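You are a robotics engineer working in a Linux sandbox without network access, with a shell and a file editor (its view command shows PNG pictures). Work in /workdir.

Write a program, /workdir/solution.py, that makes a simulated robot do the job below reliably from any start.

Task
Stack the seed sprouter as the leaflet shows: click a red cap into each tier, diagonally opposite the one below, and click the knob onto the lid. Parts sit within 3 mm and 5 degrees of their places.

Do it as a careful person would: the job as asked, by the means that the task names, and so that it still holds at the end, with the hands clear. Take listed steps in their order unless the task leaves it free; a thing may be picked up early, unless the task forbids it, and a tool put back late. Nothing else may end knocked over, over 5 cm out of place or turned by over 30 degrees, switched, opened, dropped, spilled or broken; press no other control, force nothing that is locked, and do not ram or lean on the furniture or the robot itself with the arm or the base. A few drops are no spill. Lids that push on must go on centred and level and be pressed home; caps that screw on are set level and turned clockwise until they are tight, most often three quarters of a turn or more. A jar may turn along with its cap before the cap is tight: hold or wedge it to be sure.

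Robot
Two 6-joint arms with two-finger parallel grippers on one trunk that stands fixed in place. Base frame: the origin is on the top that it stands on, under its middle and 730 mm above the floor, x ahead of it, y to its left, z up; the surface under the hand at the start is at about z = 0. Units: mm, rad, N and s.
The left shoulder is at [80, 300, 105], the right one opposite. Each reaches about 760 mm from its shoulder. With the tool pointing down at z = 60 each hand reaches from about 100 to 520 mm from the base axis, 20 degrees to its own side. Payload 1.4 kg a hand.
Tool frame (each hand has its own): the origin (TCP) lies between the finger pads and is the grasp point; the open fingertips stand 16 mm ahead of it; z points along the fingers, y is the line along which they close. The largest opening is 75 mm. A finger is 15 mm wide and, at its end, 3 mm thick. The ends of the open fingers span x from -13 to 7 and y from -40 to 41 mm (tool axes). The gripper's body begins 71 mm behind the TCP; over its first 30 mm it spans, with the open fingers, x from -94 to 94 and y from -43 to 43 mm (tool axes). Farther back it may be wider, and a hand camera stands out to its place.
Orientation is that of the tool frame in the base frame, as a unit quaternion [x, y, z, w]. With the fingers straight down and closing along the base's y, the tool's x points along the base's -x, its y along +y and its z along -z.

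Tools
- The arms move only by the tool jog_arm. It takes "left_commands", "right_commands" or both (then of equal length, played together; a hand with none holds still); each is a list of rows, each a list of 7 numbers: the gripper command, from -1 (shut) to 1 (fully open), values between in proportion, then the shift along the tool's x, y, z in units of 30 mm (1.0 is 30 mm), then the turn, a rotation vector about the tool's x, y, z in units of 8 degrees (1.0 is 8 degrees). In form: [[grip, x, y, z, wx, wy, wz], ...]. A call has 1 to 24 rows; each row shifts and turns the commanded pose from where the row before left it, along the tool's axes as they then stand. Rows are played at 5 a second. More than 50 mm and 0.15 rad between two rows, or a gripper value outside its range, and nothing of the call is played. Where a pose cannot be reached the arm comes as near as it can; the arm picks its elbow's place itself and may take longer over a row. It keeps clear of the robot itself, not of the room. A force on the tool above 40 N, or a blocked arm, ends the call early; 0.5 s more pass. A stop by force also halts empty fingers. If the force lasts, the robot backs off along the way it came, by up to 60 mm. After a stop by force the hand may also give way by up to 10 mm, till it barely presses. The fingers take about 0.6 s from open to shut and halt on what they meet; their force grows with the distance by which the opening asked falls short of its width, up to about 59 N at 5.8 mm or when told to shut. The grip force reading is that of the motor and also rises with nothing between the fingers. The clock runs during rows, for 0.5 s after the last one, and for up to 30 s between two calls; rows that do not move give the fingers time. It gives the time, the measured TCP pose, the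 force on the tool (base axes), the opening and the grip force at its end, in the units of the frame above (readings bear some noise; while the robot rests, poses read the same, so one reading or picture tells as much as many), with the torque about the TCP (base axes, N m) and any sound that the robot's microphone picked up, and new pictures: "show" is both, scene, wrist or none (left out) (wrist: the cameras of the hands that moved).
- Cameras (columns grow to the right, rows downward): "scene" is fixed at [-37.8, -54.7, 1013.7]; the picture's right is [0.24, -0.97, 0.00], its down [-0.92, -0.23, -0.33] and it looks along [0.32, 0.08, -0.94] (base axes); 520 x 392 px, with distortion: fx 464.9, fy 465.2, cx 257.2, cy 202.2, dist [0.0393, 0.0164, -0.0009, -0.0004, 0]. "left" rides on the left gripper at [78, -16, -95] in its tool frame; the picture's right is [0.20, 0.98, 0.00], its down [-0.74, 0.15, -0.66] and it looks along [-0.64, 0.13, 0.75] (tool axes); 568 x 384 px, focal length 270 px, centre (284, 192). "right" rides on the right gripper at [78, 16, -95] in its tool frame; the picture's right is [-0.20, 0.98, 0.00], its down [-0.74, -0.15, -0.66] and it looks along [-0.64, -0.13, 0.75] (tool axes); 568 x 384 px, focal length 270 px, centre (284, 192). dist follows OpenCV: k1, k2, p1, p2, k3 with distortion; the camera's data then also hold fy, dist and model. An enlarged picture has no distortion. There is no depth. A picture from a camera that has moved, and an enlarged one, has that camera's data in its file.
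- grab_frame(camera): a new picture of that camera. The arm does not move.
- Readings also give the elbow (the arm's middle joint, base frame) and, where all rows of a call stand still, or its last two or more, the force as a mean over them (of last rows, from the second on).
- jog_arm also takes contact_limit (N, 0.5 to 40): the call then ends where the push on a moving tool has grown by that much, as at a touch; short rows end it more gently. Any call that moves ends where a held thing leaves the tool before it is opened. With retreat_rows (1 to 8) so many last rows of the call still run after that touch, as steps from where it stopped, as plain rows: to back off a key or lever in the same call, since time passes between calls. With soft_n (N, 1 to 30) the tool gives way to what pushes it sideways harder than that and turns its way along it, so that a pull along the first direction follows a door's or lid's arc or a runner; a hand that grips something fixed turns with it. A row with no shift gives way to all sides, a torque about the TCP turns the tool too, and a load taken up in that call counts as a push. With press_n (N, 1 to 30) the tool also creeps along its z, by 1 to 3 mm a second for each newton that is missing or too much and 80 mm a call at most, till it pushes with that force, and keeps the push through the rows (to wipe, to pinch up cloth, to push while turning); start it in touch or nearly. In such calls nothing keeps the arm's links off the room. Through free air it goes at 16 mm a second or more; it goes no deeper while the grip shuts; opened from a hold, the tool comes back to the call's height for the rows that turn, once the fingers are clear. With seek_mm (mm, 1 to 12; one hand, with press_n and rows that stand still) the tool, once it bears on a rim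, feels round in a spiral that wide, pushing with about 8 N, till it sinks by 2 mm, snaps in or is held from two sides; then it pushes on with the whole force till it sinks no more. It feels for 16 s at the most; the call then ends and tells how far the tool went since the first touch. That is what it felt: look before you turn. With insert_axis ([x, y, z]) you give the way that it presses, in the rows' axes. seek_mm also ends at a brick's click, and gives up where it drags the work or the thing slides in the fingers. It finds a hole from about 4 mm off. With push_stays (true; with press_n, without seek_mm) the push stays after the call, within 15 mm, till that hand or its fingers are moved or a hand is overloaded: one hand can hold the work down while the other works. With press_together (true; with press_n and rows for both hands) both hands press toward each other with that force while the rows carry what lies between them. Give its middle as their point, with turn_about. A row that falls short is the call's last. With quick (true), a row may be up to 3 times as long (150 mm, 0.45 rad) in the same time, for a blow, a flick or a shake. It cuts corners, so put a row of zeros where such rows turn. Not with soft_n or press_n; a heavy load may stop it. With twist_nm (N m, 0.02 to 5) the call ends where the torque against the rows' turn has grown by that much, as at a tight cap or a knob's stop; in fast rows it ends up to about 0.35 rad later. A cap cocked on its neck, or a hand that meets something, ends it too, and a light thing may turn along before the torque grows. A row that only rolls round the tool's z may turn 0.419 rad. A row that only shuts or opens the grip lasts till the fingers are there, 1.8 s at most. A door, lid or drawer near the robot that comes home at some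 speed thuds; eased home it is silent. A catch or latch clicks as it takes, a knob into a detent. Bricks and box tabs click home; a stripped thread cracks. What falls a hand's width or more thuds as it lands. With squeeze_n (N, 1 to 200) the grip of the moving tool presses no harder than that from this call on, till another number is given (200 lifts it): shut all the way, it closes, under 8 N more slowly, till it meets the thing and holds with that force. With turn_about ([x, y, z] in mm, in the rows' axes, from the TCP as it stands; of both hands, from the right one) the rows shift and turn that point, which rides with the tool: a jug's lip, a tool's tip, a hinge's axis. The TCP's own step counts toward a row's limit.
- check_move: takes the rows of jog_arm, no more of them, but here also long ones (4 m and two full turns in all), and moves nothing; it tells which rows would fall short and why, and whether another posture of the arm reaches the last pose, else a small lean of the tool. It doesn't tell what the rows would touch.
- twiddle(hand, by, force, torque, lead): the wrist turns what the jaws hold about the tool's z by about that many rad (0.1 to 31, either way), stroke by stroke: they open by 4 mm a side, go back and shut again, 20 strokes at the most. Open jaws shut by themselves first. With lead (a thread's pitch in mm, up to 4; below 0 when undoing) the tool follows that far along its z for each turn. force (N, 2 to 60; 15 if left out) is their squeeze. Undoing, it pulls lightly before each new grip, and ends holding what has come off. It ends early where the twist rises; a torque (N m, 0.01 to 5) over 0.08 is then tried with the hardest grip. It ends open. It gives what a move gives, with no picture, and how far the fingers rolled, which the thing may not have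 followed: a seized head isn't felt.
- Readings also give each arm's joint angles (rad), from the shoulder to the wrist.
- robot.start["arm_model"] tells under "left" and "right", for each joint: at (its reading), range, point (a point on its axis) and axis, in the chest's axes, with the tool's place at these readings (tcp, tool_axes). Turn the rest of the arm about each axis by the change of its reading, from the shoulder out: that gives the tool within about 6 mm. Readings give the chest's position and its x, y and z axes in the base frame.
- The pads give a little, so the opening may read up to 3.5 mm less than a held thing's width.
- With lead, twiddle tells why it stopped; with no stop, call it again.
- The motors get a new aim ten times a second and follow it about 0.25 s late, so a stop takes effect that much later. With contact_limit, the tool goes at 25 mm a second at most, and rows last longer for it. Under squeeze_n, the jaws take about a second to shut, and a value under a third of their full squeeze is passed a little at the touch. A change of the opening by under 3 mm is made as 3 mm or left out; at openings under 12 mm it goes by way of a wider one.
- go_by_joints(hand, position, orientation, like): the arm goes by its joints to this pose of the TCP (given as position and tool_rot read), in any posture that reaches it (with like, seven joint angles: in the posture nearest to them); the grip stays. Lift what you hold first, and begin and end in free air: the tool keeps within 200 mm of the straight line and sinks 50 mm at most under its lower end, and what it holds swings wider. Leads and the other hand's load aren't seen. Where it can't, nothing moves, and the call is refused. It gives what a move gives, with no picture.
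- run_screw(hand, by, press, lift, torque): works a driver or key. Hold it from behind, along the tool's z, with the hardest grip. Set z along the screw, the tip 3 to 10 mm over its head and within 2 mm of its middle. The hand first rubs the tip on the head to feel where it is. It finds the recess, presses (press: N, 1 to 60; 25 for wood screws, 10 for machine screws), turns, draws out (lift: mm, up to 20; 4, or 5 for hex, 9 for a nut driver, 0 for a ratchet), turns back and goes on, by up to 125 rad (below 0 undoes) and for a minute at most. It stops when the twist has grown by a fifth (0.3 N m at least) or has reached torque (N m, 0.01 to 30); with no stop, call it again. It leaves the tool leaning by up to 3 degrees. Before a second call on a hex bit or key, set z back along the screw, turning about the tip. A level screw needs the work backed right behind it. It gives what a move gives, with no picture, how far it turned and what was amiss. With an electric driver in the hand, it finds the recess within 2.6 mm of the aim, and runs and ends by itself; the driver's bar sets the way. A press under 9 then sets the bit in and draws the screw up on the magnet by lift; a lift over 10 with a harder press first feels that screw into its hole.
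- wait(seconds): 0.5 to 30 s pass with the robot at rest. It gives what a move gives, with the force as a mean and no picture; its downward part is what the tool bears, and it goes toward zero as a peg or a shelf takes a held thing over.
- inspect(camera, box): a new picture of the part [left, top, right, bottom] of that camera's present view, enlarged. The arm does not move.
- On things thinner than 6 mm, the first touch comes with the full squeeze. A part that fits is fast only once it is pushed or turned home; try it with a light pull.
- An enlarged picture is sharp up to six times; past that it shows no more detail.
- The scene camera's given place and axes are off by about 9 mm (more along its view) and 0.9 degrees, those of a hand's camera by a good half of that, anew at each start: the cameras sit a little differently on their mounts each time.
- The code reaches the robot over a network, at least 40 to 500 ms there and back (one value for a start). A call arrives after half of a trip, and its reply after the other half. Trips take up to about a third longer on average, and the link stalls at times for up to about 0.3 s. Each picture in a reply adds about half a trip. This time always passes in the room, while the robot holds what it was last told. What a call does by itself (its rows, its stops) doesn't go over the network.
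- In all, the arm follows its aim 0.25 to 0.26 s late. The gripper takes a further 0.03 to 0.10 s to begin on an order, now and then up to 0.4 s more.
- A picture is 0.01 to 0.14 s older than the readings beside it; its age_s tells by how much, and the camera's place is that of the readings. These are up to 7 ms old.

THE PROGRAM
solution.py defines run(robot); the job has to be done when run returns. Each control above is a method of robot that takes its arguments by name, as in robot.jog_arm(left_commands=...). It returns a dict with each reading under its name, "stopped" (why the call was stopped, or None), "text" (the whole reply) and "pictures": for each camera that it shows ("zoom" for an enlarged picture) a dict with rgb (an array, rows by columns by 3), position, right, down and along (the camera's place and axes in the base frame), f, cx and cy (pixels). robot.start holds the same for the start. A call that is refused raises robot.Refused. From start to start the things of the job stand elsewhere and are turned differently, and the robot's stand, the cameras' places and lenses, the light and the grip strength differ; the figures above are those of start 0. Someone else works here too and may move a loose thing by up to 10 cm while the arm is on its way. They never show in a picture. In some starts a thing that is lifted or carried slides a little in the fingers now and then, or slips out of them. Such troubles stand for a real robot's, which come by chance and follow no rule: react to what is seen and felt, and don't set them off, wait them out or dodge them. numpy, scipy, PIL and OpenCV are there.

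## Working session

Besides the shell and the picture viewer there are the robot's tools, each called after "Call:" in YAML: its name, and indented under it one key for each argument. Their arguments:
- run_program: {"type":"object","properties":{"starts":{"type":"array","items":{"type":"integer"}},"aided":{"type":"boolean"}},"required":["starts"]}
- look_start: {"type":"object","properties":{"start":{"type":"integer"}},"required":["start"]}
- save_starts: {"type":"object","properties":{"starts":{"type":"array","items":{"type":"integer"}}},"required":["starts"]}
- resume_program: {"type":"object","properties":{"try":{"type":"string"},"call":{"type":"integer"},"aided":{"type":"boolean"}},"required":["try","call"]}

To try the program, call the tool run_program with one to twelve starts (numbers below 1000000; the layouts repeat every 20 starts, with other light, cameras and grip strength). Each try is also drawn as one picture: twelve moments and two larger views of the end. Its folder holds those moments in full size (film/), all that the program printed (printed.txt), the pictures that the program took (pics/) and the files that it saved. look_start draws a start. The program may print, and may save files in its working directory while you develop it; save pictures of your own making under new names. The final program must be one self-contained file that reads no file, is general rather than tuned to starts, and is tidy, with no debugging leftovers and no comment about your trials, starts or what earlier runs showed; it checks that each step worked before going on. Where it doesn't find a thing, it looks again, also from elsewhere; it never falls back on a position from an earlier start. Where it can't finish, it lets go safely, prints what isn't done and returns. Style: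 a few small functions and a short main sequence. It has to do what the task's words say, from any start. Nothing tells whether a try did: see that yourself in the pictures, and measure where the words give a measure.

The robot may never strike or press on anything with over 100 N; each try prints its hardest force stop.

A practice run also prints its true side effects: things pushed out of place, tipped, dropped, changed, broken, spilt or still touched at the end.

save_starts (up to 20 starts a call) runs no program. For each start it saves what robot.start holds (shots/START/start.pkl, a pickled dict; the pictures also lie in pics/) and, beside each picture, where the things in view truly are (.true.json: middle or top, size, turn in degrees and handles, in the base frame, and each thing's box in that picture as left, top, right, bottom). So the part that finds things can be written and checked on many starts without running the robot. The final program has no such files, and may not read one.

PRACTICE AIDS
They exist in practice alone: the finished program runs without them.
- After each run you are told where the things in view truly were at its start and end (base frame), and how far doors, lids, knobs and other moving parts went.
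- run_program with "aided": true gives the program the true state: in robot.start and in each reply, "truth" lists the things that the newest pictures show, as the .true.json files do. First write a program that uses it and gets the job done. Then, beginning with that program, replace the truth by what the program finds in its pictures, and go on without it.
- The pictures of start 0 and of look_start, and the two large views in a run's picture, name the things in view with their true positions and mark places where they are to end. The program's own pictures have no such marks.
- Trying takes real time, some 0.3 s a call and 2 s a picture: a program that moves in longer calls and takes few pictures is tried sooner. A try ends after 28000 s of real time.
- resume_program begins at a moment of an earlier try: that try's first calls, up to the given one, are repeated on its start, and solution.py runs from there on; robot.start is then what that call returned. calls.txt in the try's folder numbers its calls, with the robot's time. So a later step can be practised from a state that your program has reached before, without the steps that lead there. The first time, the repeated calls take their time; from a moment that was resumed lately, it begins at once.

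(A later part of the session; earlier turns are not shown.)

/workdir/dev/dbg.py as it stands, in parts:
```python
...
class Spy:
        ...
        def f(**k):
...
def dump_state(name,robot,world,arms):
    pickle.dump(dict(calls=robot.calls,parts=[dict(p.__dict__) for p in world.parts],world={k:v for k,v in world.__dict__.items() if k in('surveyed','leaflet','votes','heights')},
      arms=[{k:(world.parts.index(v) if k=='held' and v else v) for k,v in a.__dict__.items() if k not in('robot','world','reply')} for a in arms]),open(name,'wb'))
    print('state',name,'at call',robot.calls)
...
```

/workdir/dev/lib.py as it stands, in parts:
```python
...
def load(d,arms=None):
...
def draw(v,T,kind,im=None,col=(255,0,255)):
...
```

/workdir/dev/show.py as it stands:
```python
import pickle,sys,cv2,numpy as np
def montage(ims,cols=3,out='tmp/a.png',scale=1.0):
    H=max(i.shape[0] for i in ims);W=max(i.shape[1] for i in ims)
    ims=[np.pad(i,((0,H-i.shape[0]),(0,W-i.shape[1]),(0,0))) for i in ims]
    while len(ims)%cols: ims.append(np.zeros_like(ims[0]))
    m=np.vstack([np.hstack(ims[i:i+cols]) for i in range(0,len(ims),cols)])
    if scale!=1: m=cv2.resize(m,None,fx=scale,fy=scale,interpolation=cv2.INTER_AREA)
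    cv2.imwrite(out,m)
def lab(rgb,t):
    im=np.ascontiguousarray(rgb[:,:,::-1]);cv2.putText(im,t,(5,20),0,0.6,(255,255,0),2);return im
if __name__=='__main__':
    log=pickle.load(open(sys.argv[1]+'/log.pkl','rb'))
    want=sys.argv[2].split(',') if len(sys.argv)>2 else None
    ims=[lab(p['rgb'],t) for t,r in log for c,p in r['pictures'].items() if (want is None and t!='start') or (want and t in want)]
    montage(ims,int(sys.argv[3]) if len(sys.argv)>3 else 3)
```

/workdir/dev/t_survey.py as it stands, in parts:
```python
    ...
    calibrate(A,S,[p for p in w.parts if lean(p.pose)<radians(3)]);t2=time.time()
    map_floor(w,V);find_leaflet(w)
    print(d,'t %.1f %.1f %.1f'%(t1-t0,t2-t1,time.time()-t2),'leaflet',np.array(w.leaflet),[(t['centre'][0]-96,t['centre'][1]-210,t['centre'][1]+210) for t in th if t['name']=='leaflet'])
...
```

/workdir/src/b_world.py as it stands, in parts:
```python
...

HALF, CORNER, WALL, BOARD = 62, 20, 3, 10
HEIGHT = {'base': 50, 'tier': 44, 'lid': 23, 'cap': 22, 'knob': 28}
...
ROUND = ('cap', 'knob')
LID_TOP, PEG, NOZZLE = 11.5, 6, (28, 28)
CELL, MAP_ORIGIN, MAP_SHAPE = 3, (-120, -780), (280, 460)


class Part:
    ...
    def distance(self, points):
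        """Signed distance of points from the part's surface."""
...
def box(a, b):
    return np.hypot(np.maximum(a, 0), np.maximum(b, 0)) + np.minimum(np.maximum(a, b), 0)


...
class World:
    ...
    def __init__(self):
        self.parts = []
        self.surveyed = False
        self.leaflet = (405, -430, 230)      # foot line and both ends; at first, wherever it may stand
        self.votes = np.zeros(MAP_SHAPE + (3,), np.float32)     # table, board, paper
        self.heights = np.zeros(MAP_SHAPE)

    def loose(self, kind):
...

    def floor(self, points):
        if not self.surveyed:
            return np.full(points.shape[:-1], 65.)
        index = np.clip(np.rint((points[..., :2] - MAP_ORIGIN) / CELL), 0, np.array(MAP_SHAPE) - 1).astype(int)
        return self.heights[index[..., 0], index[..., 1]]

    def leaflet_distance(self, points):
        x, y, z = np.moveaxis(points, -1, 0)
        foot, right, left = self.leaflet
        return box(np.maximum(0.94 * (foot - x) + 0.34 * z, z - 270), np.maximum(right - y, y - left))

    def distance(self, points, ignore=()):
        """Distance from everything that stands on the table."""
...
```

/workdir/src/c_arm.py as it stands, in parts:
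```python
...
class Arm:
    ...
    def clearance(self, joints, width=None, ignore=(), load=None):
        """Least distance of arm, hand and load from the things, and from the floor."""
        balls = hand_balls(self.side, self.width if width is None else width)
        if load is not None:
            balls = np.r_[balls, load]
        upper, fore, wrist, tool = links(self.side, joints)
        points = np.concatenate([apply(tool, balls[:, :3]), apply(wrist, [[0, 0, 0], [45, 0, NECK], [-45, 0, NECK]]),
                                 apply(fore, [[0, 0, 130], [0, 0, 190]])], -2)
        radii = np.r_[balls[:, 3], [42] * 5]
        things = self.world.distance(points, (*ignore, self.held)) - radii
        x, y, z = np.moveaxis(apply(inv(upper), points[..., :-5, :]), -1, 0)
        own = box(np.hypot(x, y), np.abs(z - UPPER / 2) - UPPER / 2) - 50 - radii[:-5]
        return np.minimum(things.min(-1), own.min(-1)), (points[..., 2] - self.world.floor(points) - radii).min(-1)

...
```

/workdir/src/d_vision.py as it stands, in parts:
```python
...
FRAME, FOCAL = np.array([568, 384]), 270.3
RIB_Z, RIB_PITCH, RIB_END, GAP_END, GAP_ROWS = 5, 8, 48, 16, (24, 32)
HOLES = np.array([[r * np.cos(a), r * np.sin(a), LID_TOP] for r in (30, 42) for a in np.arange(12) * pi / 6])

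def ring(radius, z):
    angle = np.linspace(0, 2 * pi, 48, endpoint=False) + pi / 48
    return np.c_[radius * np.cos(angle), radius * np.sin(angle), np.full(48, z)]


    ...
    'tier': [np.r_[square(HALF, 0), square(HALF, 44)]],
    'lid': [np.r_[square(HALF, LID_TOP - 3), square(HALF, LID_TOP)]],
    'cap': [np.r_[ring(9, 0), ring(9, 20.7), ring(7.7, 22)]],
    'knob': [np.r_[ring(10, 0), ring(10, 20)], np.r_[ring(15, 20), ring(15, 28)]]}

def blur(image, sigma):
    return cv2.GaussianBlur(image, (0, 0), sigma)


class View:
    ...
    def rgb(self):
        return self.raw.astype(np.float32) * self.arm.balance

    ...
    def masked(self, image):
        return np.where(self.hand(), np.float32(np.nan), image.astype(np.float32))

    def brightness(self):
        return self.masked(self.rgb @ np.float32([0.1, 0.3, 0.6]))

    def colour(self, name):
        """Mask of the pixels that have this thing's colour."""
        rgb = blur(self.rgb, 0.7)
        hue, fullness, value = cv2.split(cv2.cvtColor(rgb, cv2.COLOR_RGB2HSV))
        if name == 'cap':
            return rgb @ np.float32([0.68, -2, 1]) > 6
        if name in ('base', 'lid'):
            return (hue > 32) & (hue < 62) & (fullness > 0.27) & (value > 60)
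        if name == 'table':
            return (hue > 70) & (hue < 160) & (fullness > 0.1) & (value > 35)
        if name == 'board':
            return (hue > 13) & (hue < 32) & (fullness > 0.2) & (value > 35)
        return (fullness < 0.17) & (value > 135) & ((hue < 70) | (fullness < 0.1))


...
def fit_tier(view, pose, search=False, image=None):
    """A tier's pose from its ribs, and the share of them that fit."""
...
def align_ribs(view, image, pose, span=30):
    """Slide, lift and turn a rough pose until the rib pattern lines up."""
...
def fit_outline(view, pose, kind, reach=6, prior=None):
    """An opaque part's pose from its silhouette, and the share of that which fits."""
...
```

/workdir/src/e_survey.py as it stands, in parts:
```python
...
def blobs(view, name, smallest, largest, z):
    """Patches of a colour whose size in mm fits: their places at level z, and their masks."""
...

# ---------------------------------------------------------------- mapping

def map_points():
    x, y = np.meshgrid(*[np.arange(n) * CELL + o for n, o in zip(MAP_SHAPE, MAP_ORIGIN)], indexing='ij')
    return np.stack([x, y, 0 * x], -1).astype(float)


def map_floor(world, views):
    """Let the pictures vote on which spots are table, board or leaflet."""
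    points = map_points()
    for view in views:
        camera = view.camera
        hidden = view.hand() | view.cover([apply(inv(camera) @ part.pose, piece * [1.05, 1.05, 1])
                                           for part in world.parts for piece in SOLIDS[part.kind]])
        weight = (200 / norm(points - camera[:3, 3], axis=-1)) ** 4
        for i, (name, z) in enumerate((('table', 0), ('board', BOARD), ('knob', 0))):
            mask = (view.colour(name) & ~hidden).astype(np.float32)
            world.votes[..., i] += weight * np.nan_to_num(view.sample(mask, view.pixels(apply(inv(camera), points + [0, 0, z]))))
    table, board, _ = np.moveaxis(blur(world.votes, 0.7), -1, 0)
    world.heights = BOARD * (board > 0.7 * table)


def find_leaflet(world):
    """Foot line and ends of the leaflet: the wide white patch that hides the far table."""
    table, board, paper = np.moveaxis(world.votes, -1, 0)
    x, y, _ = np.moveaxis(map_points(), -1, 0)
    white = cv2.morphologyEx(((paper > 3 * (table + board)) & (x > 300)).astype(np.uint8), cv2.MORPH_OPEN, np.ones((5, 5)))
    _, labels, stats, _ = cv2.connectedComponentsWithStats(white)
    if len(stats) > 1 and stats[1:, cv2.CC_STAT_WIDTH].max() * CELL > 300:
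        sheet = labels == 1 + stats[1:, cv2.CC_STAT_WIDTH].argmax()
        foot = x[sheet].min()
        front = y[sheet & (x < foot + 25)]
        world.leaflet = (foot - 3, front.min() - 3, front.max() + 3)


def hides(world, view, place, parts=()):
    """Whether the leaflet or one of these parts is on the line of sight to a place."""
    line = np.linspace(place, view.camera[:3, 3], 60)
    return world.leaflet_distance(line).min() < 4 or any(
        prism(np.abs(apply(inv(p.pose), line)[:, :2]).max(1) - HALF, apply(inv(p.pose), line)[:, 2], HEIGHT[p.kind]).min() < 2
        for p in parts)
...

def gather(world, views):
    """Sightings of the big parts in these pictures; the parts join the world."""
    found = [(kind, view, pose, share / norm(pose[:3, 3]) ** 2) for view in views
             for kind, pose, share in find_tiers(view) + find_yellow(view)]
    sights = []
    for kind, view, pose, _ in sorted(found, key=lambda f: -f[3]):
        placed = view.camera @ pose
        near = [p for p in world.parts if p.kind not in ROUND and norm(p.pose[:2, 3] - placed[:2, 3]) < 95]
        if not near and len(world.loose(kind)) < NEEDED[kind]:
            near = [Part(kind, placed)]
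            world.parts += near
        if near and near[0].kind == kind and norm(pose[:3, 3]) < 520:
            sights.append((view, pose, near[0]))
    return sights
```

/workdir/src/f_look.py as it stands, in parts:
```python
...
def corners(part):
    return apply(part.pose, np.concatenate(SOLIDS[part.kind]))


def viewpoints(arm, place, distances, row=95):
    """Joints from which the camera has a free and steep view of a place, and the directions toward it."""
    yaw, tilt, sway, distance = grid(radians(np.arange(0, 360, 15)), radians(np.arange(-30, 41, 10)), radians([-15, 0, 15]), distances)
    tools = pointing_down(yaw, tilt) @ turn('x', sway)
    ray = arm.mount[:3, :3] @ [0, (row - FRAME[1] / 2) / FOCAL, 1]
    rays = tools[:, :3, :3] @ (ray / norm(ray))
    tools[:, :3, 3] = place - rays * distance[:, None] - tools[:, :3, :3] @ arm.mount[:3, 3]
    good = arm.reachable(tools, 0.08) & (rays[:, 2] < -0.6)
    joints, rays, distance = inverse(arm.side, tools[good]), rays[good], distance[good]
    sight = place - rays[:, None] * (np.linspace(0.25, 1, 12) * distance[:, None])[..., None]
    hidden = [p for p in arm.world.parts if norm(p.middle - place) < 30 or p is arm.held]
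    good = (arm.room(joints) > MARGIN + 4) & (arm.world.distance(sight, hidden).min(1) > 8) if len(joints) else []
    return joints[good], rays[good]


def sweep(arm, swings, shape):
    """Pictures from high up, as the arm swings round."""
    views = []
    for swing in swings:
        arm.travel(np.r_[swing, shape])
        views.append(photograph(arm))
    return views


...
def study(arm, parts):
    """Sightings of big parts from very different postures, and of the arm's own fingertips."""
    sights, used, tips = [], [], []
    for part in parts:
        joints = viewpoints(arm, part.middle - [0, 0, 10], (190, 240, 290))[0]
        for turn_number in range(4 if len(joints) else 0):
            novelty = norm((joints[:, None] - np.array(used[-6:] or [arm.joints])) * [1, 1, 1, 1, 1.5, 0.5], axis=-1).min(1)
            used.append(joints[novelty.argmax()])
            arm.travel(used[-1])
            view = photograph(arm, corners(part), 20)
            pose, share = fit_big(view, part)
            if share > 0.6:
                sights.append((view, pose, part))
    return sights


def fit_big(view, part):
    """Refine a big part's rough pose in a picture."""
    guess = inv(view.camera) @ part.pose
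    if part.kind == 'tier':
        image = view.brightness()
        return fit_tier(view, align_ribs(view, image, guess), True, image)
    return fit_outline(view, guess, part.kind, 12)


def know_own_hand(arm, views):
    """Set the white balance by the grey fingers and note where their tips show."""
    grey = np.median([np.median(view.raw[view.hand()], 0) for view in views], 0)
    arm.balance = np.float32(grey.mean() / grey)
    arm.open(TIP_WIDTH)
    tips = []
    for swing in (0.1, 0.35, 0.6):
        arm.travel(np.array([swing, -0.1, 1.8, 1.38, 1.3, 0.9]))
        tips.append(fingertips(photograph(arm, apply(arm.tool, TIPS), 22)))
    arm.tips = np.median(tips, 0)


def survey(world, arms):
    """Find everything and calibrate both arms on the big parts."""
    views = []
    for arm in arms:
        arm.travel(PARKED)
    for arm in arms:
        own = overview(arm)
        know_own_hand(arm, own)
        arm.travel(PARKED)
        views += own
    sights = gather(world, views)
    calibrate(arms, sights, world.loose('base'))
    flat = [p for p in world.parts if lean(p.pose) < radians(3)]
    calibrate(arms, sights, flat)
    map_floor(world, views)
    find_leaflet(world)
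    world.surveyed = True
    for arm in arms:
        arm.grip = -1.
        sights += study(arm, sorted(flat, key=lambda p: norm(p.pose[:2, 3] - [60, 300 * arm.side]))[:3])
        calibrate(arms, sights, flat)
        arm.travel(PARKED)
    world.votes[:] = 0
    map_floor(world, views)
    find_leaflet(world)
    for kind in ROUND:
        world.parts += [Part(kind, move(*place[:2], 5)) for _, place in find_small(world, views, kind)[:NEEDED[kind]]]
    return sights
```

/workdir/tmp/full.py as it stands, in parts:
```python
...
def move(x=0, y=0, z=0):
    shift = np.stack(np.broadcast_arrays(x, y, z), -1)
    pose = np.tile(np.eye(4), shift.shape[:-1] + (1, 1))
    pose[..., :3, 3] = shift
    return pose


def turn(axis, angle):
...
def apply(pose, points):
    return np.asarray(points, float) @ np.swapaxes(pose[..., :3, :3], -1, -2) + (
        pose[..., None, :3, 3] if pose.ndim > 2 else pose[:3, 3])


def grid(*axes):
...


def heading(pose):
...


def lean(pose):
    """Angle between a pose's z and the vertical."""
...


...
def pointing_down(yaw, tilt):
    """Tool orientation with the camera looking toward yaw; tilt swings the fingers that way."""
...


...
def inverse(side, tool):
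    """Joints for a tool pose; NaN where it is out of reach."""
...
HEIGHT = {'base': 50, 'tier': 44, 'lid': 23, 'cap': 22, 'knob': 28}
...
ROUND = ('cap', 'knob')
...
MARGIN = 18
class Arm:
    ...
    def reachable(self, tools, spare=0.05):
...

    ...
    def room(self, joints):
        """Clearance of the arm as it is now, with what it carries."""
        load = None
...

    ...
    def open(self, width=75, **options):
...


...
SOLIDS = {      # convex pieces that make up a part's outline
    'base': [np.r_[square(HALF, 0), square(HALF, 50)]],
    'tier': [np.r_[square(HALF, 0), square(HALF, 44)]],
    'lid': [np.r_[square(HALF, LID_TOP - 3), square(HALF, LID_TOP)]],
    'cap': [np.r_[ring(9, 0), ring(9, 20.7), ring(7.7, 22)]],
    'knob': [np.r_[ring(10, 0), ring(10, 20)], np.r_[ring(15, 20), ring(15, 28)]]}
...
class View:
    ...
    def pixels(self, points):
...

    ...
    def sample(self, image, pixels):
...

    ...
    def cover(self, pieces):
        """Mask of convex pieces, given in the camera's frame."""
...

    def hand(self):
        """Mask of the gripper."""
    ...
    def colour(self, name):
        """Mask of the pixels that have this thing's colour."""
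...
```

```bash
cd /workdir; python3 - <<'E'
import json,collections
C=collections.Counter()
for s in range(20):
    t=json.load(open(f'/workdir/shots/{s}/pics/000_scene.true.json'))['things']
    for x in t: C[x['name']]+=1
    if s in(15,16): print([x for x in t if abs(x['centre'][0]-250)<1 and abs(x['centre'][1]+399)<1])
print(C)
E
```

```text
[{'name': 'herb pot board', 'centre': [250.0, -399.0, -230.0], 'size': [240.0, 300.0, 10.0], 'yaw': -90.0, 'tilt': 0, 'foot_top_z': [-235.0, -225.0], 'box': [330, 379, 374, 406]}]
[{'name': 'herb pot board', 'centre': [250.0, -399.0, -230.0], 'size': [240.0, 300.0, 10.0], 'yaw': -90.0, 'tilt': 0, 'foot_top_z': [-235.0, -225.0], 'box': [334, 382, 404, 406]}]
Counter({'sprouting tier': 60, 'siphon cap': 57, 'sprouter base': 20, 'sprouter lid': 20, 'sprouter tray board': 20, 'sprouter lid board': 20, 'sprouter knob': 19, 'leaflet': 18, 'herb pot board': 2, 'cloche': 2, 'carousel finial': 1})
```

```bash
cd /workdir; python3 - <<'E'
import json,collections
for s in range(20):
    t=json.load(open(f'/workdir/shots/{s}/pics/000_scene.true.json'))['things']
    for x in t:
        if x['name'] in('cloche','carousel finial'): print(s,x)
E
python3 - <<'E'
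import re
p='/workdir/src/b_world.py';s=open(p).read()
s=s.replace("HALF, CORNER, WALL, BOARD = 62, 20, 3, 10","HALF, CORNER, WALL, BOARD, BOARD_HALVES = 62, 18, 3, 10, (150, 120)")
s=s.replace("""        self.parts = []
        self.surveyed = False
        self.leaflet = (405, -430, 230)      # foot line and both ends; at first, wherever it may stand
        self.votes = np.zeros(MAP_SHAPE + (3,), np.float32)     # table, board, paper
        self.heights = np.zeros(MAP_SHAPE)
""","""        self.parts, self.boards = [], []
        self.table = 65                      # until all is found, nothing goes lower than this
        self.leaflet = (405, -430, 230)      # foot line and both ends; at first, wherever it may stand
""")
a=s.index("    def floor(self");b=s.index("    def leaflet_distance")
s=s[:a]+'''    def board_distance(self, points):
        """Signed distance from the boards' outlines, seen from above."""
        sides = [np.abs(apply(inv(board), points)[..., :2]) - BOARD_HALVES for board in self.boards]
        return np.min([box(s[..., 0], s[..., 1]) for s in sides] + [np.full(points.shape[:-1], 999)], axis=0)

    def floor(self, points):
        return BOARD * (self.board_distance(points) < 0)

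    def floor_distance(self, points):
        return np.minimum(points[..., 2] - self.table, box(self.board_distance(points), points[..., 2] - BOARD))

'''+s[b:]
s=s.replace("CELL, MAP_ORIGIN, MAP_SHAPE = 3, (-120, -780), (280, 460)\n","")
open(p,'w').write(s)
p='/workdir/src/c_arm.py';s=open(p).read()
s=s.replace("(points[..., 2] - self.world.floor(points) - radii).min(-1)","(self.world.floor_distance(points) - radii).min(-1)")
open(p,'w').write(s)
p='/workdir/src/d_vision.py';s=open(p).read()
s=s.replace("for r in (30, 42)","for r in (30.2, 42.2)")
s=s.replace("LID_TOP - 3)","LID_TOP - 5)")
s=s.replace("ring(9, 20.7), ring(7.7, 22)","ring(9, 20.5), ring(7.5, 22)")
s=s.replace("[np.r_[ring(10, 0), ring(10, 20)], np.r_[ring(15, 20), ring(15, 28)]]","[np.r_[ring(11, 0), ring(11, 15)], np.r_[ring(11, 14), ring(15, 17), ring(15, 24.5), ring(9.5, 28)]]")
s=s.replace("""        return (fullness < 0.17) & (value > 135) & ((hue < 70) | (fullness < 0.1))""",
"""        return (fullness < 0.2) & (rgb @ np.float32([0.5, -0.93, 0.5]) > 0) & (value > (135 if name == 'paper' else 75))""")
open(p,'w').write(s)
E
```

```text
16 {'name': 'cloche', 'centre': [345.0, -454.0, -187.0], 'size': [65.0, 65.0, 76.0], 'yaw': -90.0, 'tilt': 0, 'foot_top_z': [-225.0, -149.0], 'box': [351, 381, 381, 404]}
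16 {'name': 'cloche', 'centre': [250.0, -454.0, -187.0], 'size': [65.0, 65.0, 76.0], 'yaw': -90.0, 'tilt': 0, 'foot_top_z': [-225.0, -149.0], 'box': [337, 397, 349, 406]}
16 {'name': 'carousel finial', 'centre': [462.0, -469.0, -209.0], 'size': [17.0, 17.0, 32.0], 'yaw': -90.0, 'tilt': 0, 'foot_top_z': [-225.0, -193.0], 'box': [403, 367, 411, 381]}
```

```bash
cd /workdir; python3 - <<'E'
p='/workdir/src/e_survey.py';s=open(p).read()
a=s.index("# ---------------------------------------------------------------- mapping");b=s.index("def gather(")
s=s[:a]+'''# ---------------------------------------------------------------- mapping

CELL = 3
MAP = np.stack(np.meshgrid(np.arange(-120, 720, CELL), np.arange(-780, 600, CELL), [0.], indexing='ij'), -1)[:, :, 0]


def map_colours(world, views):
    """The pictures' votes on which spots are table, board and paper."""
    votes = np.zeros((3,) + MAP.shape[:2], np.float32)
    for view in views:
        camera = view.camera
        hidden = view.hand() | view.cover([apply(inv(camera) @ part.pose, piece * [1.05, 1.05, 1])
                                           for part in world.parts for piece in SOLIDS[part.kind]])
        weight = (200 / norm(MAP - camera[:3, 3], axis=-1)) ** 4
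        for i, (name, z) in enumerate((('table', 0), ('board', BOARD), ('paper', 0))):
            mask = (view.colour(name) & ~hidden).astype(np.float32)
            votes[i] += weight * np.nan_to_num(view.sample(mask, view.pixels(apply(inv(camera), MAP + [0, 0, z]))))
    return votes / (votes.sum(0) + 1e-3)


def find_boards(table, wood):
    """Poses of the two boards: rectangles of wood with green table all round."""
    found, centre = [], np.array(table.shape[::-1]) / 2
    inner, outer = (tuple(((2 * np.array(BOARD_HALVES[::-1]) + rim) // CELL | 1).tolist()) for rim in (0, 40))
    for angle in np.arange(-45, 135, 1.5):
        turned = cv2.getRotationMatrix2D(centre, angle, 1) + [[0, 0, 300 - centre[0]], [0, 0, 300 - centre[1]]]
        brown, green = (cv2.warpAffine(image, turned, (600, 600)) for image in (wood, table))
        score = (cv2.boxFilter(brown - 2 * green, -1, inner, normalize=False)
                 + cv2.boxFilter(green - brown, -1, outer, normalize=False) * 3
                 - cv2.boxFilter(green - brown, -1, inner, normalize=False) * 3)
        score = cv2.warpAffine(score, turned, table.shape[::-1], flags=cv2.WARP_INVERSE_MAP | cv2.INTER_LINEAR)
        found.append((score, angle))
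    scores, boards = np.array([score for score, _ in found]), []
    for _ in range(2):
        i, row, column = np.unravel_index(scores.argmax(), scores.shape)
        boards.append(move(*MAP[row, column]) @ turn('z', -radians(found[i][1])))
        scores[:, norm(MAP - MAP[row, column], axis=-1) < 240] = -1
    return boards


def find_leaflet(paper):
    """Foot line and ends of the leaflet: the wide white patch that hides the far table."""
    x, y, _ = np.moveaxis(MAP, -1, 0)
    white = cv2.morphologyEx(((paper > 0.75) & (x > 300)).astype(np.uint8), cv2.MORPH_OPEN, np.ones((5, 5)))
    _, labels, stats, _ = cv2.connectedComponentsWithStats(white)
    if len(stats) < 2 or stats[1:, cv2.CC_STAT_WIDTH].max() * CELL < 300:
        return None
    sheet = labels == 1 + stats[1:, cv2.CC_STAT_WIDTH].argmax()
    foot = x[sheet].min()
    front = y[sheet & (x < foot + 25)]
    unseen = max(LEAFLET_WIDTH - np.ptp(front), 0) + 3
    return foot - 3, front.min() - unseen, front.max() + unseen


def map_table(world, views):
    table, wood, paper = map_colours(world, views)
    world.boards, world.leaflet, world.table = find_boards(table, wood), find_leaflet(paper) or world.leaflet, 0


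def on_colour(view, mask):
    """Whether a patch has table, board or lid most of the way round it."""
    near, far = (cv2.dilate(mask.astype(np.uint8), np.ones((n, n))) for n in (5, 11))
    return (view.colour('table') | view.colour('board') | view.colour('lid'))[far > near].mean() > 0.55


def spot_small(view, kind):
    """Places of what looks like a cap or the knob in a picture."""
    if kind == 'cap':
        return [place for place, _ in blobs(view, 'cap', 11, 30, BOARD + 7)]
    return [place for place, mask in blobs(view, 'paper', 17, 40, BOARD + 7) if on_colour(view, mask)]


def find_small(world, views, kind):
    """Places of caps or of the knob on which the pictures agree, the surest first."""
    seen = [(place, view) for view in views for place in spot_small(view, kind) if world.distance(place, world.parts) > 0]
    found = []
    while seen:
        places = np.array([place for place, _ in seen])
        weights = np.array([(300 / norm(place - view.camera[:3, 3])) ** 4 for place, view in seen])
        near = norm(places[:, None] - places, axis=-1) < 17
        group = near[(near @ weights).argmax()]
        found.append((group.sum(), np.average(places[group], 0, weights[group])))
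        seen = [s for s, taken in zip(seen, group) if not taken]
    return sorted(found, key=lambda f: -f[0])


'''+s[b:]
open(p,'w').write(s)
p='/workdir/src/b_world.py';s=open(p).read()
s=s.replace("LID_TOP, PEG, NOZZLE = 11.5, 6, (28, 28)","LID_TOP, PEG, NOZZLE, LEAFLET_WIDTH = 11.5, 6, (28, 28), 420")
open(p,'w').write(s)
p='/workdir/dev/t_survey.py';s=open(p).read()
s=s.replace("map_floor(w,V);find_leaflet(w)","map_table(w,V)\n    print('   boards',[(b[:2,3],np.degrees(heading(b)).round(0)) for b in w.boards],[(t['centre'][:2],t['yaw']) for t in th if 'board' in t['name'] and t['centre'][2]>0])")
s=s[:s.index("    im=(255")]
open(p,'w').write(s)
E
OMP_NUM_THREADS=1 timeout 550 python3 dev/t_survey.py 2>&1 | cut -c1-260
```

```text
   boards [(array([ 324., -420.]), np.float64(0.0)), (array([318., 204.]), np.float64(-3.0))] [([331.0, 212.0], -93.0), ([347.0, -412.0], -89.0)]
runs/011_start40 t 6.1 0.4 1.4 leaflet [ 492. -324.  102.] [(514.0, -310.0, 110.0)]
   tier n5 [-22.  -7.   0.] y-2 t0/0 | tier n4 [-12.  -7.   0.] y-0 t0/0 | lid n3 [-21. -10.  -1.] y-2 t7/7 | base n4 [-16.  -5.   0.] y-2 t0/0 | tier n5 [-12.  -9.  -0.] y-0 t0/0
   cap n9 [-12.  -5.] | cap n6 [-12.  -6.] | cap n6 [-22.  -5.] | cap n1 [ 221. -293.] | knob n6 [-20. -10.] | knob n1 [ 57. 231.]
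   boards [(array([348., 207.]), np.float64(0.0)), (array([ 360., -402.]), np.float64(-2.0))] [([345.0, 200.0], -90.0), ([341.0, -405.0], -94.0)]
runs/011_start41 t 6.6 0.4 1.3 leaflet [ 522. -393.  123.] [(514.0, -310.0, 110.0)]
   tier n5 [ 4.  3. -0.] y0 t0/0 | tier n5 [17.  2.  0.] y2 t0/0 | lid n2 [17.  7. -0.] y2 t0/0 | base n3 [ 9.  3. -0.] y1 t0/0 | tier n3 [ 3.  8. -0.] y1 t0/0
   cap n9 [1. 5.] | cap n7 [-0.  8.] | cap n3 [22.  1.] | cap n1 [ 340. -214.] | knob n4 [23.  3.] | knob n1 [ -0. 710.]
   boards [(array([348., 297.]), np.float64(0.0)), (array([ 351., -315.]), np.float64(0.0))] [([345.0, 300.0], -90.0), ([347.0, -314.0], -90.0)]
runs/011_start42 t 6.0 0.3 1.3 leaflet [ 516. -216.  210.] [(514.0, -210.0, 210.0)]
   tier n6 [ 3. -2. -0.] y0 t0/0 | tier n5 [ 4. -2. -0.] y-1 t0/0 | base n4 [ 3. -3.  0.] y-0 t0/0 | tier n4 [ 2. -1. -0.] y0 t0/0 | lid n1 [ 2. -4. -0.] y0 t0/0
   cap n9 [ 4. -3.] | cap n7 [ 5. -3.] | cap n6 [ 2. -2.] | cap n1 [ 221. -313.] | knob n3 [4. 0.] | knob n1 [-75. 838.]
   boards [(array([ 357., -495.]), np.float64(2.0)), (array([342.,  99.]), np.float64(0.0))] [([345.0, 100.0], -90.0), ([345.0, -500.0], -90.0)]
runs/011_start43 t 5.5 0.3 1.2 leaflet [ 513. -417.   18.] [(512.0, -416.0, 4.0)]
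   base n3 [6. 5. 0.] y1 t0/0 | tier n2 [11.  5. -0.] y2 t0/0 | tier n5 [-1. -0.  0.] y2 t0/0 | tier n5 [-3.  2. -0.] y1 t0/0 | lid n1 [12.  9. -1.] y1 t0/0
   cap n9 [-1. -3.] | cap n6 [-1.  6.] | cap n2 [8. 2.] | knob n3 [14.  2.] | knob n1 [103. 756.]
   boards [(array([ 267., -435.]), np.float64(6.0)), (array([285., 144.]), np.float64(0.0))] [([292.0, 145.0], -90.0), ([283.0, -432.0], -82.0)]
runs/011_start44 t 6.1 0.3 1.3 leaflet [ 450. -369.   57.] [(464.0, -360.0, 60.0)]
   lid n2 [-13.  -4.  -1.] y-1 t0/0 | base n5 [-8. -2.  0.] y-1 t0/0 | tier n6 [-5. -3. -0.] y-1 t0/0 | tier n2 [-15.  -2.   1.] y-1 t5/6 | tier n4 [-5. -1.  0.] y-1 t0/0
   cap n9 [-5.  1.] | cap n7 [-3. -2.] | cap n2 [-15.  -3.] | cap n1 [354.  -6.] | knob n3 [-16.  -5.] | knob n1 [ -19. 1060.]
   boards [(array([ 276., -480.]), np.float64(-3.0)), (array([273.,  99.]), np.float64(0.0))] [([280.0, 96.0], -90.0), ([273.0, -481.0], -93.0)]
runs/011_start47 t 5.6 0.3 1.3 leaflet [ 450. -411.   18.] [(454.0, -412.0, 8.0)]
   base n4 [-2.  3.  0.] y1 t0/0 | tier n3 [-4.  2.  0.] y1 t0/0 | tier n2 [ 5. -2.  2.] y1 t7/8 | tier n6 [-6.  4. -0.] y0 t0/0 | lid n1 [ 4.  4. -0.] y1 t0/0
   cap n8 [-7.  1.] | cap n6 [-4.  4.] | cap n2 [ 3. -1.] | cap n1 [299.  54.] | knob n3 [ 6. -2.] | knob n1 [-168.   51.]
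   boards [(array([ 255., -495.]), np.float64(0.0)), (array([240., 102.]), np.float64(0.0))] [([245.0, 100.0], -90.0), ([245.0, -500.0], -90.0)]
runs/011_start51 t 6.7 0.4 1.4 leaflet [ 411. -423.   21.] [(414.0, -410.0, 10.0)]
   tier n4 [8. 5. 0.] y0 t0/0 | base n5 [-4.  3. -0.] y-0 t0/0 | lid n2 [ 6.  6. -1.] y0 t0/0 | tier n6 [-2.  3. -0.] y0 t0/0 | tier n3 [-3.  4.  0.] y-0 t0/0
   cap n8 [-2.  5.] | cap n5 [-1.  4.] | cap n2 [10.  2.] | cap n1 [ -9. -15.] | knob n2 [11.  2.] | knob n1 [ -7. 637.]
   boards [(array([345., 285.]), np.float64(-3.0)), (array([ 318., -312.]), np.float64(-3.0))] [([345.0, 300.0], -90.0), ([345.0, -300.0], -90.0)]
runs/011_start54 t 5.5 0.3 1.2 leaflet [ 495. -234.  204.] [(514.0, -210.0, 210.0)]
   tier n7 [-28. -16.  -0.] y-3 t0/0 | tier n7 [-3. -9. -0.] y-3 t0/0 | base n2 [  2. -32.   0.] y-3 t0/0 | tier n4 [  0. -19. -10.] y-3 t0/0 | lid n3 [-31. -28.  -1.] y-3 t0/0
   cap n9 [-186.  -42.] | cap n5 [-24.  10.] | cap n4 [  7. -13.] | knob n3 [-24. -15.] | knob n2 [-13. -40.]
   boards [(array([ 354., -303.]), np.float64(0.0)), (array([330., 288.]), np.float64(4.0))] [([339.0, 283.0], -88.0), ([348.0, -306.0], -90.0)]
runs/011_start55 t 5.9 0.3 1.2 leaflet [ 507. -204.  225.] [(514.0, -210.0, 210.0)]
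   tier n6 [-6.  2. -0.] y2 t0/0 | tier n7 [ 6.  2. -0.] y1 t0/0 | tier n4 [-9. 10. -2.] y2 t9/8 | base n5 [2. 5. 0.] y1 t0/0 | lid n3 [ 8.  8. -4.] y2 t7/6
   cap n7 [-10.   2.] | cap n6 [ 9. -3.] | cap n5 [-12.   5.] | cap n2 [ 426. -276.] | knob n3 [11.  3.] | knob n1 [-48. 110.]
   boards [(array([ 342., -297.]), np.float64(3.0)), (array([336., 306.]), np.float64(0.0))] [([339.0, 301.0], -89.0), ([342.0, -299.0], -87.0)]
runs/011_start56 t 6.0 0.3 1.2 leaflet [ 513. -210.  216.] [(514.0, -210.0, 210.0)]
   tier n7 [ 1.  2. -0.] y0 t0/0 | tier n4 [-2.  4. -0.] y0 t0/0 | tier n6 [-1.  3. -0.] y0 t0/0 | lid n3 [ 1.  3. -1.] y-0 t0/0 | base n4 [-0.  3.  0.] y1 t0/0
   cap n6 [1. 0.] | cap n5 [-2.  4.] | cap n5 [-2.  4.] | cap n4 [ 381. -195.] | knob n3 [ 5. -1.] | knob n2 [ 96. 835.]
```

```bash
cd /workdir; python3 - <<'E'
p='/workdir/src/d_vision.py';s=open(p).read()
s+='''

def fit(view, part, pose, reach=4):
    """Refine a part's pose (in the camera's frame) that is right to within reach."""
    if part.kind != 'tier':
        return fit_outline(view, pose, part.kind, reach)
    image = view.brightness()
    return fit_tier(view, align_ribs(view, image, pose) if reach > 4 else pose, reach > 4, image)


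def axial(pose):
    """The same pose of a round part, turned about its axis so that y is level."""
    return move(*pose[:3, 3]) @ turn('z', np.arctan2(pose[1, 2], pose[0, 2])) @ turn('y', lean(pose))


def open_end(view, pose):
    """Whether the end face that a cap shows agrees with the pose (1) or not (-1); 0 if none shows well."""
    facing = pose[:3, 2] @ pose[:3, 3] / norm(pose[:3, 3])
    z = HEIGHT['cap'] * (facing < 0)
    inner, rim = (np.nanmedian(view.sample(view.masked(view.rgb[..., 0]), view.pixels(apply(pose, ring(r, z)))[None]))
                  for r in (3, 6.8))
    return 0 if abs(facing) < 0.35 or np.isnan(inner + rim) else np.sign(facing * (0.86 - inner / rim))


def fit_round(view, kind, place):
    """A cap's or the knob's pose, however it lies near this place."""
    yaws = np.arange(8 if kind == 'knob' else 4) * pi / 4
    guesses = [move(*place) @ turn('z', yaw) @ turn('y', tilt) @ move(z=-HEIGHT[kind] / 2)
               for yaw, tilt in [(0, 0), (0, pi)] + [(yaw, pi / 2) for yaw in yaws]]
    pose, share = max((fit_outline(view, inv(view.camera) @ guess, kind, 5) for guess in guesses), key=lambda f: f[1])
    if kind == 'cap' and open_end(view, pose) < 0:
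        return fit_outline(view, pose @ move(z=HEIGHT[kind]) @ turn('y', pi), kind, 2)
    return pose, share
'''
open(p,'w').write(s)
p='/workdir/src/f_look.py';s=open(p).read()
a=s.index("def viewpoints(");b=s.index("def sweep(")
s=s[:a]+'''def viewpoints(arm, part, distances):
    """Joints from which the camera has a free and steep view of a part, and the directions toward it."""
    yaw, tilt, sway, distance = grid(radians(np.arange(0, 360, 15)), radians(np.arange(-30, 41, 10)), radians([-15, 0, 15]), distances)
    tools = pointing_down(yaw, tilt) @ turn('x', sway)
    ray = arm.mount[:3, :3] @ [0, -0.35 if part.kind in ROUND else -0.25, 1]
    rays = tools[:, :3, :3] @ (ray / norm(ray))
    tools[:, :3, 3] = part.middle - rays * distance[:, None] - tools[:, :3, :3] @ arm.mount[:3, 3]
    seen = apply(inv(tools @ arm.mount), corners(part)[::4])
    framed = (np.abs(seen[..., :2] / seen[..., 2:]) < FRAME / 2 / FOCAL).all((1, 2))
    good = arm.reachable(tools, 0.08) & (rays[:, 2] < -0.6) & framed
    joints, rays, distance = inverse(arm.side, tools[good]), rays[good], distance[good]
    sight = part.middle - rays[:, None] * (np.linspace(0.25, 1, 12) * distance[:, None])[..., None]
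    good = (arm.room(joints) > MARGIN + 4) & (arm.world.distance(sight, (part, arm.held)).min(1) > 8)
    return joints[good], rays[good]


'''+s[b:]
s=s.replace("viewpoints(arm, part.middle - [0, 0, 10], (190, 240, 290))[0]","viewpoints(arm, part, (200, 240, 290))[0]")
s=s.replace("    sights, used, tips = [], [], []","    sights, used = [], []")
s=s.replace("pose, share = fit_big(view, part)","pose, share = fit(view, part, inv(view.camera) @ part.pose, 12)")
a=s.index("def fit_big(");b=s.index("def know_own_hand")
s=s[:a]+s[b:]
s=s.replace('''    map_floor(world, views)
    find_leaflet(world)
    world.surveyed = True
''','''    map_table(world, views)
''').replace('''    world.votes[:] = 0
    map_floor(world, views)
    find_leaflet(world)
''','''    map_table(world, views)
''')
open(p,'w').write(s)
p='/workdir/dev/dbg.py';s=open(p).read()
s=s.replace("if k in('surveyed','leaflet','votes','heights')","if k!='parts'")
open(p,'w').write(s)
E
cat > dev/t_round.py <<'E'
exec(open('/workdir/dev/lib.py').read())
import time
for kind in ROUND:
    for s in (54,56,45):
        L,arms,V=load(f'runs/014_start{s}')
        for v in V:
            if v.tag=='run_'+kind:
                b=blobs(v,kind,*((11,28) if kind=='cap' else (20,40)),12)
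                if not b: continue
                place=min(b,key=lambda b:norm(np.argwhere(b[1]).mean(0)-[192,284]))[0]
                t=time.time();T,sh=fit_round(v,kind,place);W=v.camera@T
                f=T[:3,2]@T[:3,3]/norm(T[:3,3]);z=22*(f<0)
                i,r=(np.nanmedian(v.sample(v.masked(v.rgb[...,0]),v.pixels(apply(T,ring(r,z)))[None])) for r in (3,6.8))
                print(kind,s,round(sh,2),apply(W,[0,0,HEIGHT[kind]/2]),np.degrees([lean(W),heading(axial(W))]).round(1),'facing %.2f ratio %.2f'%(f,i/r),'%.1fs'%(time.time()-t))
E
OMP_NUM_THREADS=1 python3 dev/t_round.py
```

```text
cap 54 0.74 [170.12 363.99  10.64] [  50.4 -127.7] facing -0.56 ratio 1.03 0.1s
cap 54 0.96 [167.32 364.48  11.75] [ 91.  107.9] facing -0.71 ratio 1.01 0.2s
cap 54 1.0 [167.66 363.38  10.65] [ 89.6 107.7] facing -0.67 ratio 0.88 0.1s
cap 54 1.0 [363.99 403.15  19.8 ] [  90.4 -123.2] facing 0.43 ratio 0.52 0.1s
cap 54 1.0 [360.24 401.6   20.21] [  90.5 -122.2] facing 0.22 ratio 0.57 0.1s
cap 54 1.0 [362.32 401.22  19.58] [87.8 58.5] facing -0.51 ratio 1.00 0.1s
cap 54 0.98 [ 155.67 -375.16   10.39] [  88.8 -159.2] facing -0.69 ratio 0.97 0.2s
cap 54 0.93 [ 155.22 -371.96   10.38] [70.2  1.3] facing -0.31 ratio 1.11 0.1s
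cap 54 0.93 [ 153.68 -376.99    9.5 ] [  91.7 -159.8] facing -0.56 ratio 0.93 0.1s
cap 56 0.98 [246.66 446.53   9.68] [91.3 16.6] facing -0.75 ratio 1.02 0.1s
cap 56 0.94 [242.47 448.7    8.65] [90.8 15.2] facing 0.20 ratio 0.72 0.1s
cap 56 0.71 [242.55 437.96   2.91] [85.7 20.7] facing -0.36 ratio 0.94 0.1s
cap 56 0.97 [351.99 440.     9.58] [91.3 -2.3] facing -0.76 ratio 0.99 0.1s
cap 56 0.98 [348.39 438.22  10.18] [ 89.1 177.6] facing 0.41 ratio 0.69 0.1s
cap 56 0.48 [346.03 422.78 -35.9 ] [109.3 -91.7] facing -0.02 ratio 1.03 0.1s
cap 56 0.57 [ 194.27 -405.01   12.53] [   9.3 -153.3] facing -0.81 ratio 1.00 0.1s
cap 56 1.0 [ 186.55 -404.69   15.87] [57.9  2.1] facing -0.79 ratio 1.00 0.1s
cap 56 0.76 [ 186.45 -408.15   14.5 ] [59.5  1.9] facing -0.77 ratio 1.01 0.1s
cap 45 0.89 [165.25 393.03   8.68] [82.3 79.4] facing -0.19 ratio 1.19 0.1s
cap 45 0.75 [161.2  393.65  11.45] [50.3 30.3] facing -0.51 ratio 1.04 0.1s
cap 45 1.0 [159.93 391.27  11.22] [90.1 71.7] facing 0.60 ratio 0.63 0.1s
cap 45 0.93 [381.3  403.27  20.53] [ 89.  109.2] facing -0.32 ratio 1.00 0.1s
cap 45 1.0 [377.37 403.35  20.29] [ 90. -71.] facing 0.66 ratio 0.65 0.1s
cap 45 1.0 [377.72 403.43  20.61] [ 88.7 108.8] facing -0.69 ratio 1.01 0.1s
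cap 45 1.0 [ 150.15 -353.09   11.26] [  89.8 -102.3] facing -0.50 ratio 1.01 0.1s
cap 45 0.99 [ 147.98 -351.15   10.87] [  88.2 -101.5] facing -0.58 ratio 0.99 0.1s
cap 45 0.99 [ 146.86 -354.02    9.36] [  92.2 -102.1] facing -0.59 ratio 0.92 0.1s
knob 54 1.0 [ 446.37 -129.97   16.42] [ 179.  -150.3] facing 0.56 ratio 0.52 0.2s
knob 54 0.88 [ 443.6  -131.18   16.26] [179.2 -59.5] facing 0.60 ratio 0.32 0.2s
knob 54 0.98 [ 443.95 -131.8    16.14] [179.9  91.4] facing 0.84 ratio 0.47 0.2s
knob 56 0.74 [ 287.05 -518.58   16.13] [78.5 62.5] facing 0.09 ratio 0.88 0.2s
knob 56 0.95 [ 283.12 -515.96   16.34] [73.9 62.1] facing -0.19 ratio 1.01 0.2s
knob 56 0.99 [ 285.2  -518.13   16.82] [77.6 63.8] facing -0.91 ratio 1.01 0.2s
knob 45 0.18 [ 58.09 645.03  -4.32] [  68.  -146.7] facing -0.12 ratio 1.00 0.2s
```

```bash
cd /workdir; python3 - <<'E'
p='/workdir/src/d_vision.py';s=open(p).read()
a=s.index("def open_end(")
s=s[:a]+'''def open_end(view, pose):
    """Whether the end face that a cap shows agrees with the pose (1) or not (-1); 0 if none shows well."""
    facing = pose[:3, 2] @ pose[:3, 3] / norm(pose[:3, 3])
    face = np.array([ring(r, HEIGHT['cap'] * (facing < 0)) for r in (1.5, 3, 4.2, 6.3)])
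    red = view.sample(view.masked(blur(view.rgb[..., 0], 1)), view.pixels(apply(pose, face)))
    if abs(facing) < 0.35 or np.isnan(red).mean() > 0.3:
        return 0
    low, high = np.nanpercentile(red, (8, 85))
    return np.sign(facing * (0.78 - low / high))


AXES = (lambda yaw, tilt: turn('z', yaw) @ turn('y', tilt))(*grid(radians(np.arange(0, 360, 8)), radians(np.arange(0, 181, 7.5))))


def match_axes(view, kind, place, mask):
    """For each direction of a round part's axis: how badly its silhouette fits a patch, and its pose."""
    ways, camera = ring(1, 0)[::2, :2], view.camera
    poses = move(*place) @ AXES @ move(z=-HEIGHT[kind] / 2)
    middle = view.pixels(apply(inv(camera), place))
    seen = ((np.argwhere(mask)[:, ::-1] + 0.5 - middle) @ ways.T).max(0)
    model = ((view.pixels(apply(inv(camera) @ poses, np.concatenate(SOLIDS[kind])[::2])) - middle) @ ways.T).max(1)
    terms = np.concatenate([np.broadcast_to(ways, model.shape + (2,)), model[..., None]], -1)
    factors = np.linalg.pinv(terms) @ seen
    misses = (terms @ factors[..., None])[..., 0] - seen
    rays = np.c_[(middle + factors[:, :2] - view.centre) / view.f, np.ones(len(AXES))]
    poses[:, :3, 3] += apply(camera, rays * apply(inv(camera), place)[2] / factors[:, 2:]) - place
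    return misses.std(1) / seen.mean(), poses
'''
open(p,'w').write(s)
E
cat > dev/t_round.py <<'E'
exec(open('/workdir/dev/lib.py').read())
import time
for kind in ROUND:
    for s in (54,56,45):
        L,arms,V=load(f'runs/014_start{s}')
        for n,v in enumerate(v for v in V if v.tag=='run_'+kind):
                if n%3==0: C=0
                b=blobs(v,kind,*((11,28) if kind=='cap' else (20,40)),12)
                if not b: continue
                place,mask=min(b,key=lambda b:norm(np.argwhere(b[1]).mean(0)-[192,284]))
                t=time.time();c,P=match_axes(v,kind,place,mask);C=C+c
                T,sh=fit_outline(v,inv(v.camera)@P[C.argmin()],kind,2)
                if kind=='cap' and open_end(v,T)<0: T,sh=fit_outline(v,T@move(z=22)@turn('y',pi),kind,2)
                W=v.camera@T
                f=T[:3,2]@T[:3,3]/norm(T[:3,3]);z=22*(f<0)
                face = np.array([ring(r, z) for r in (1.5, 3, 4.2, 6.3)])
                red = v.sample(v.masked(blur(v.rgb[..., 0], 1)), v.pixels(apply(T, face)));i,r=np.nanpercentile(red,(8,85))
                print(kind,s,round(sh,2),'%.3f'%c[C.argmin()],apply(W,[0,0,HEIGHT[kind]/2]),np.degrees([lean(W),heading(axial(W))]).round(1),'facing %.2f ratio %.2f'%(f,i/r),'%.1fs'%(time.time()-t))
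E
OMP_NUM_THREADS=1 python3 dev/t_round.py
```

```text
cap 54 0.78 0.008 [169.33 364.29  11.2 ] [ 90.6 107.8] facing 0.51 ratio 0.52 0.1s
cap 54 0.96 0.015 [166.89 365.18  10.89] [ 91.9 107.6] facing -0.70 ratio 0.88 0.0s
cap 54 1.0 0.005 [168.11 362.76  11.38] [ 91.  107.4] facing 0.60 ratio 0.56 0.0s
cap 54 1.0 0.007 [363.99 403.14  19.8 ] [  90.3 -123.2] facing 0.43 ratio 0.49 0.0s
cap 54 1.0 0.010 [360.24 401.6   20.21] [  90.5 -122.3] facing 0.22 ratio 0.52 0.0s
cap 54 1.0 0.013 [362.3  401.44  19.93] [88.6 58.3] facing -0.49 ratio 0.96 0.0s
cap 54 0.98 0.012 [ 155.62 -375.17   10.45] [  88.3 -159.3] facing -0.70 ratio 0.93 0.0s
cap 54 1.0 0.009 [ 154.11 -372.4    10.41] [  89.  -158.7] facing -0.31 ratio 0.93 0.0s
cap 54 0.99 0.011 [ 153.83 -375.36   11.89] [  89.  -159.1] facing 0.47 ratio 0.66 0.0s
cap 56 0.98 0.011 [246.05 446.48  10.26] [  89.9 -163.8] facing -0.77 ratio 0.87 0.1s
cap 56 0.94 0.021 [242.4  448.79   8.56] [90.8 15.2] facing 0.20 ratio 0.61 0.1s
cap 56 0.89 0.022 [242.28 442.3    8.11] [90.9 17.7] facing 0.16 ratio 0.72 0.1s
cap 56 0.97 0.012 [351.93 440.     9.63] [91.5 -2.3] facing -0.76 ratio 0.89 0.0s
cap 56 0.99 0.008 [348.45 438.13  10.25] [ 89.  177.8] facing 0.41 ratio 0.62 0.0s
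cap 56 0.94 0.015 [348.54 437.41   9.56] [90.5 -1.5] facing 0.08 ratio 0.76 0.0s
cap 56 0.68 0.023 [ 192.44 -405.59   13.66] [58.6  4.3] facing 0.19 ratio 0.79 0.0s
cap 56 0.99 0.019 [ 186.69 -404.84   16.2 ] [57.6  2. ] facing -0.79 ratio 0.95 0.0s
cap 56 0.75 0.016 [ 186.36 -408.3    14.36] [59.8  1.3] facing -0.76 ratio 0.96 0.1s
cap 45 0.95 0.017 [165.03 391.95   8.77] [  88.2 -112.2] facing -0.20 ratio 0.72 0.0s
cap 45 0.83 0.026 [160.96 391.96  12.72] [  88.1 -107.2] facing -0.54 ratio 0.94 0.0s
cap 45 1.0 0.008 [159.93 391.27  11.23] [90.1 71.7] facing 0.60 ratio 0.54 0.1s
cap 45 0.87 0.017 [381.24 402.14  20.77] [ 74.3 -95.4] facing -0.31 ratio 0.79 0.0s
cap 45 1.0 0.014 [377.36 403.37  20.26] [ 90. 109.] facing 0.66 ratio 0.50 0.1s
cap 45 1.0 0.016 [377.77 402.91  20.01] [ 89.8 109. ] facing -0.68 ratio 0.96 0.1s
cap 45 1.0 0.017 [ 150.1  -353.13   11.34] [  89.8 -102.3] facing -0.50 ratio 0.91 0.0s
cap 45 1.0 0.017 [ 148.   -351.14   10.84] [  88.8 -101.7] facing -0.57 ratio 0.92 0.0s
cap 45 1.0 0.012 [ 146.91 -354.43   10.55] [  89.9 -102.3] facing 0.53 ratio 0.63 0.0s
knob 54 1.0 0.004 [ 446.38 -129.96   16.42] [ 179.  -151.4] facing 0.57 ratio 0.52 0.1s
knob 54 0.88 0.019 [ 443.6  -131.17   16.26] [179.3 -66.3] facing 0.60 ratio 0.37 0.1s
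knob 54 0.98 0.003 [ 443.95 -131.79   16.17] [179.9 100.5] facing 0.84 ratio 0.53 0.1s
knob 56 0.78 0.017 [ 288.44 -518.62   15.08] [79.3 61. ] facing 0.12 ratio 0.74 0.1s
knob 56 1.0 0.009 [ 283.02 -516.38   16.5 ] [77.4 63.2] facing -0.13 ratio 0.98 0.1s
knob 56 0.99 0.006 [ 285.2  -518.13   16.81] [77.6 63.8] facing -0.91 ratio 0.90 0.1s
knob 45 0.06 0.280 [ 57.36 647.64  15.83] [ 155.4 -156. ] facing 0.66 ratio 0.80 0.1s
```

```bash
cd /workdir; cat >> dev/t_round.py <<'E'
                if 0.5<sh<0.9: IM=globals().setdefault('IMS',[]);c=v.pixels(apply(T,[0,0,11])).astype(int);IM.append(cv2.resize(draw(v,T,kind,col=(255,255,0))[max(c[1]-100,0):c[1]+100,c[0]-100:c[0]+100],None,fx=1.8,fy=1.8))
montage(IM,4)
E
OMP_NUM_THREADS=1 python3 dev/t_round.py >/dev/null
```

```text
(no output)
```

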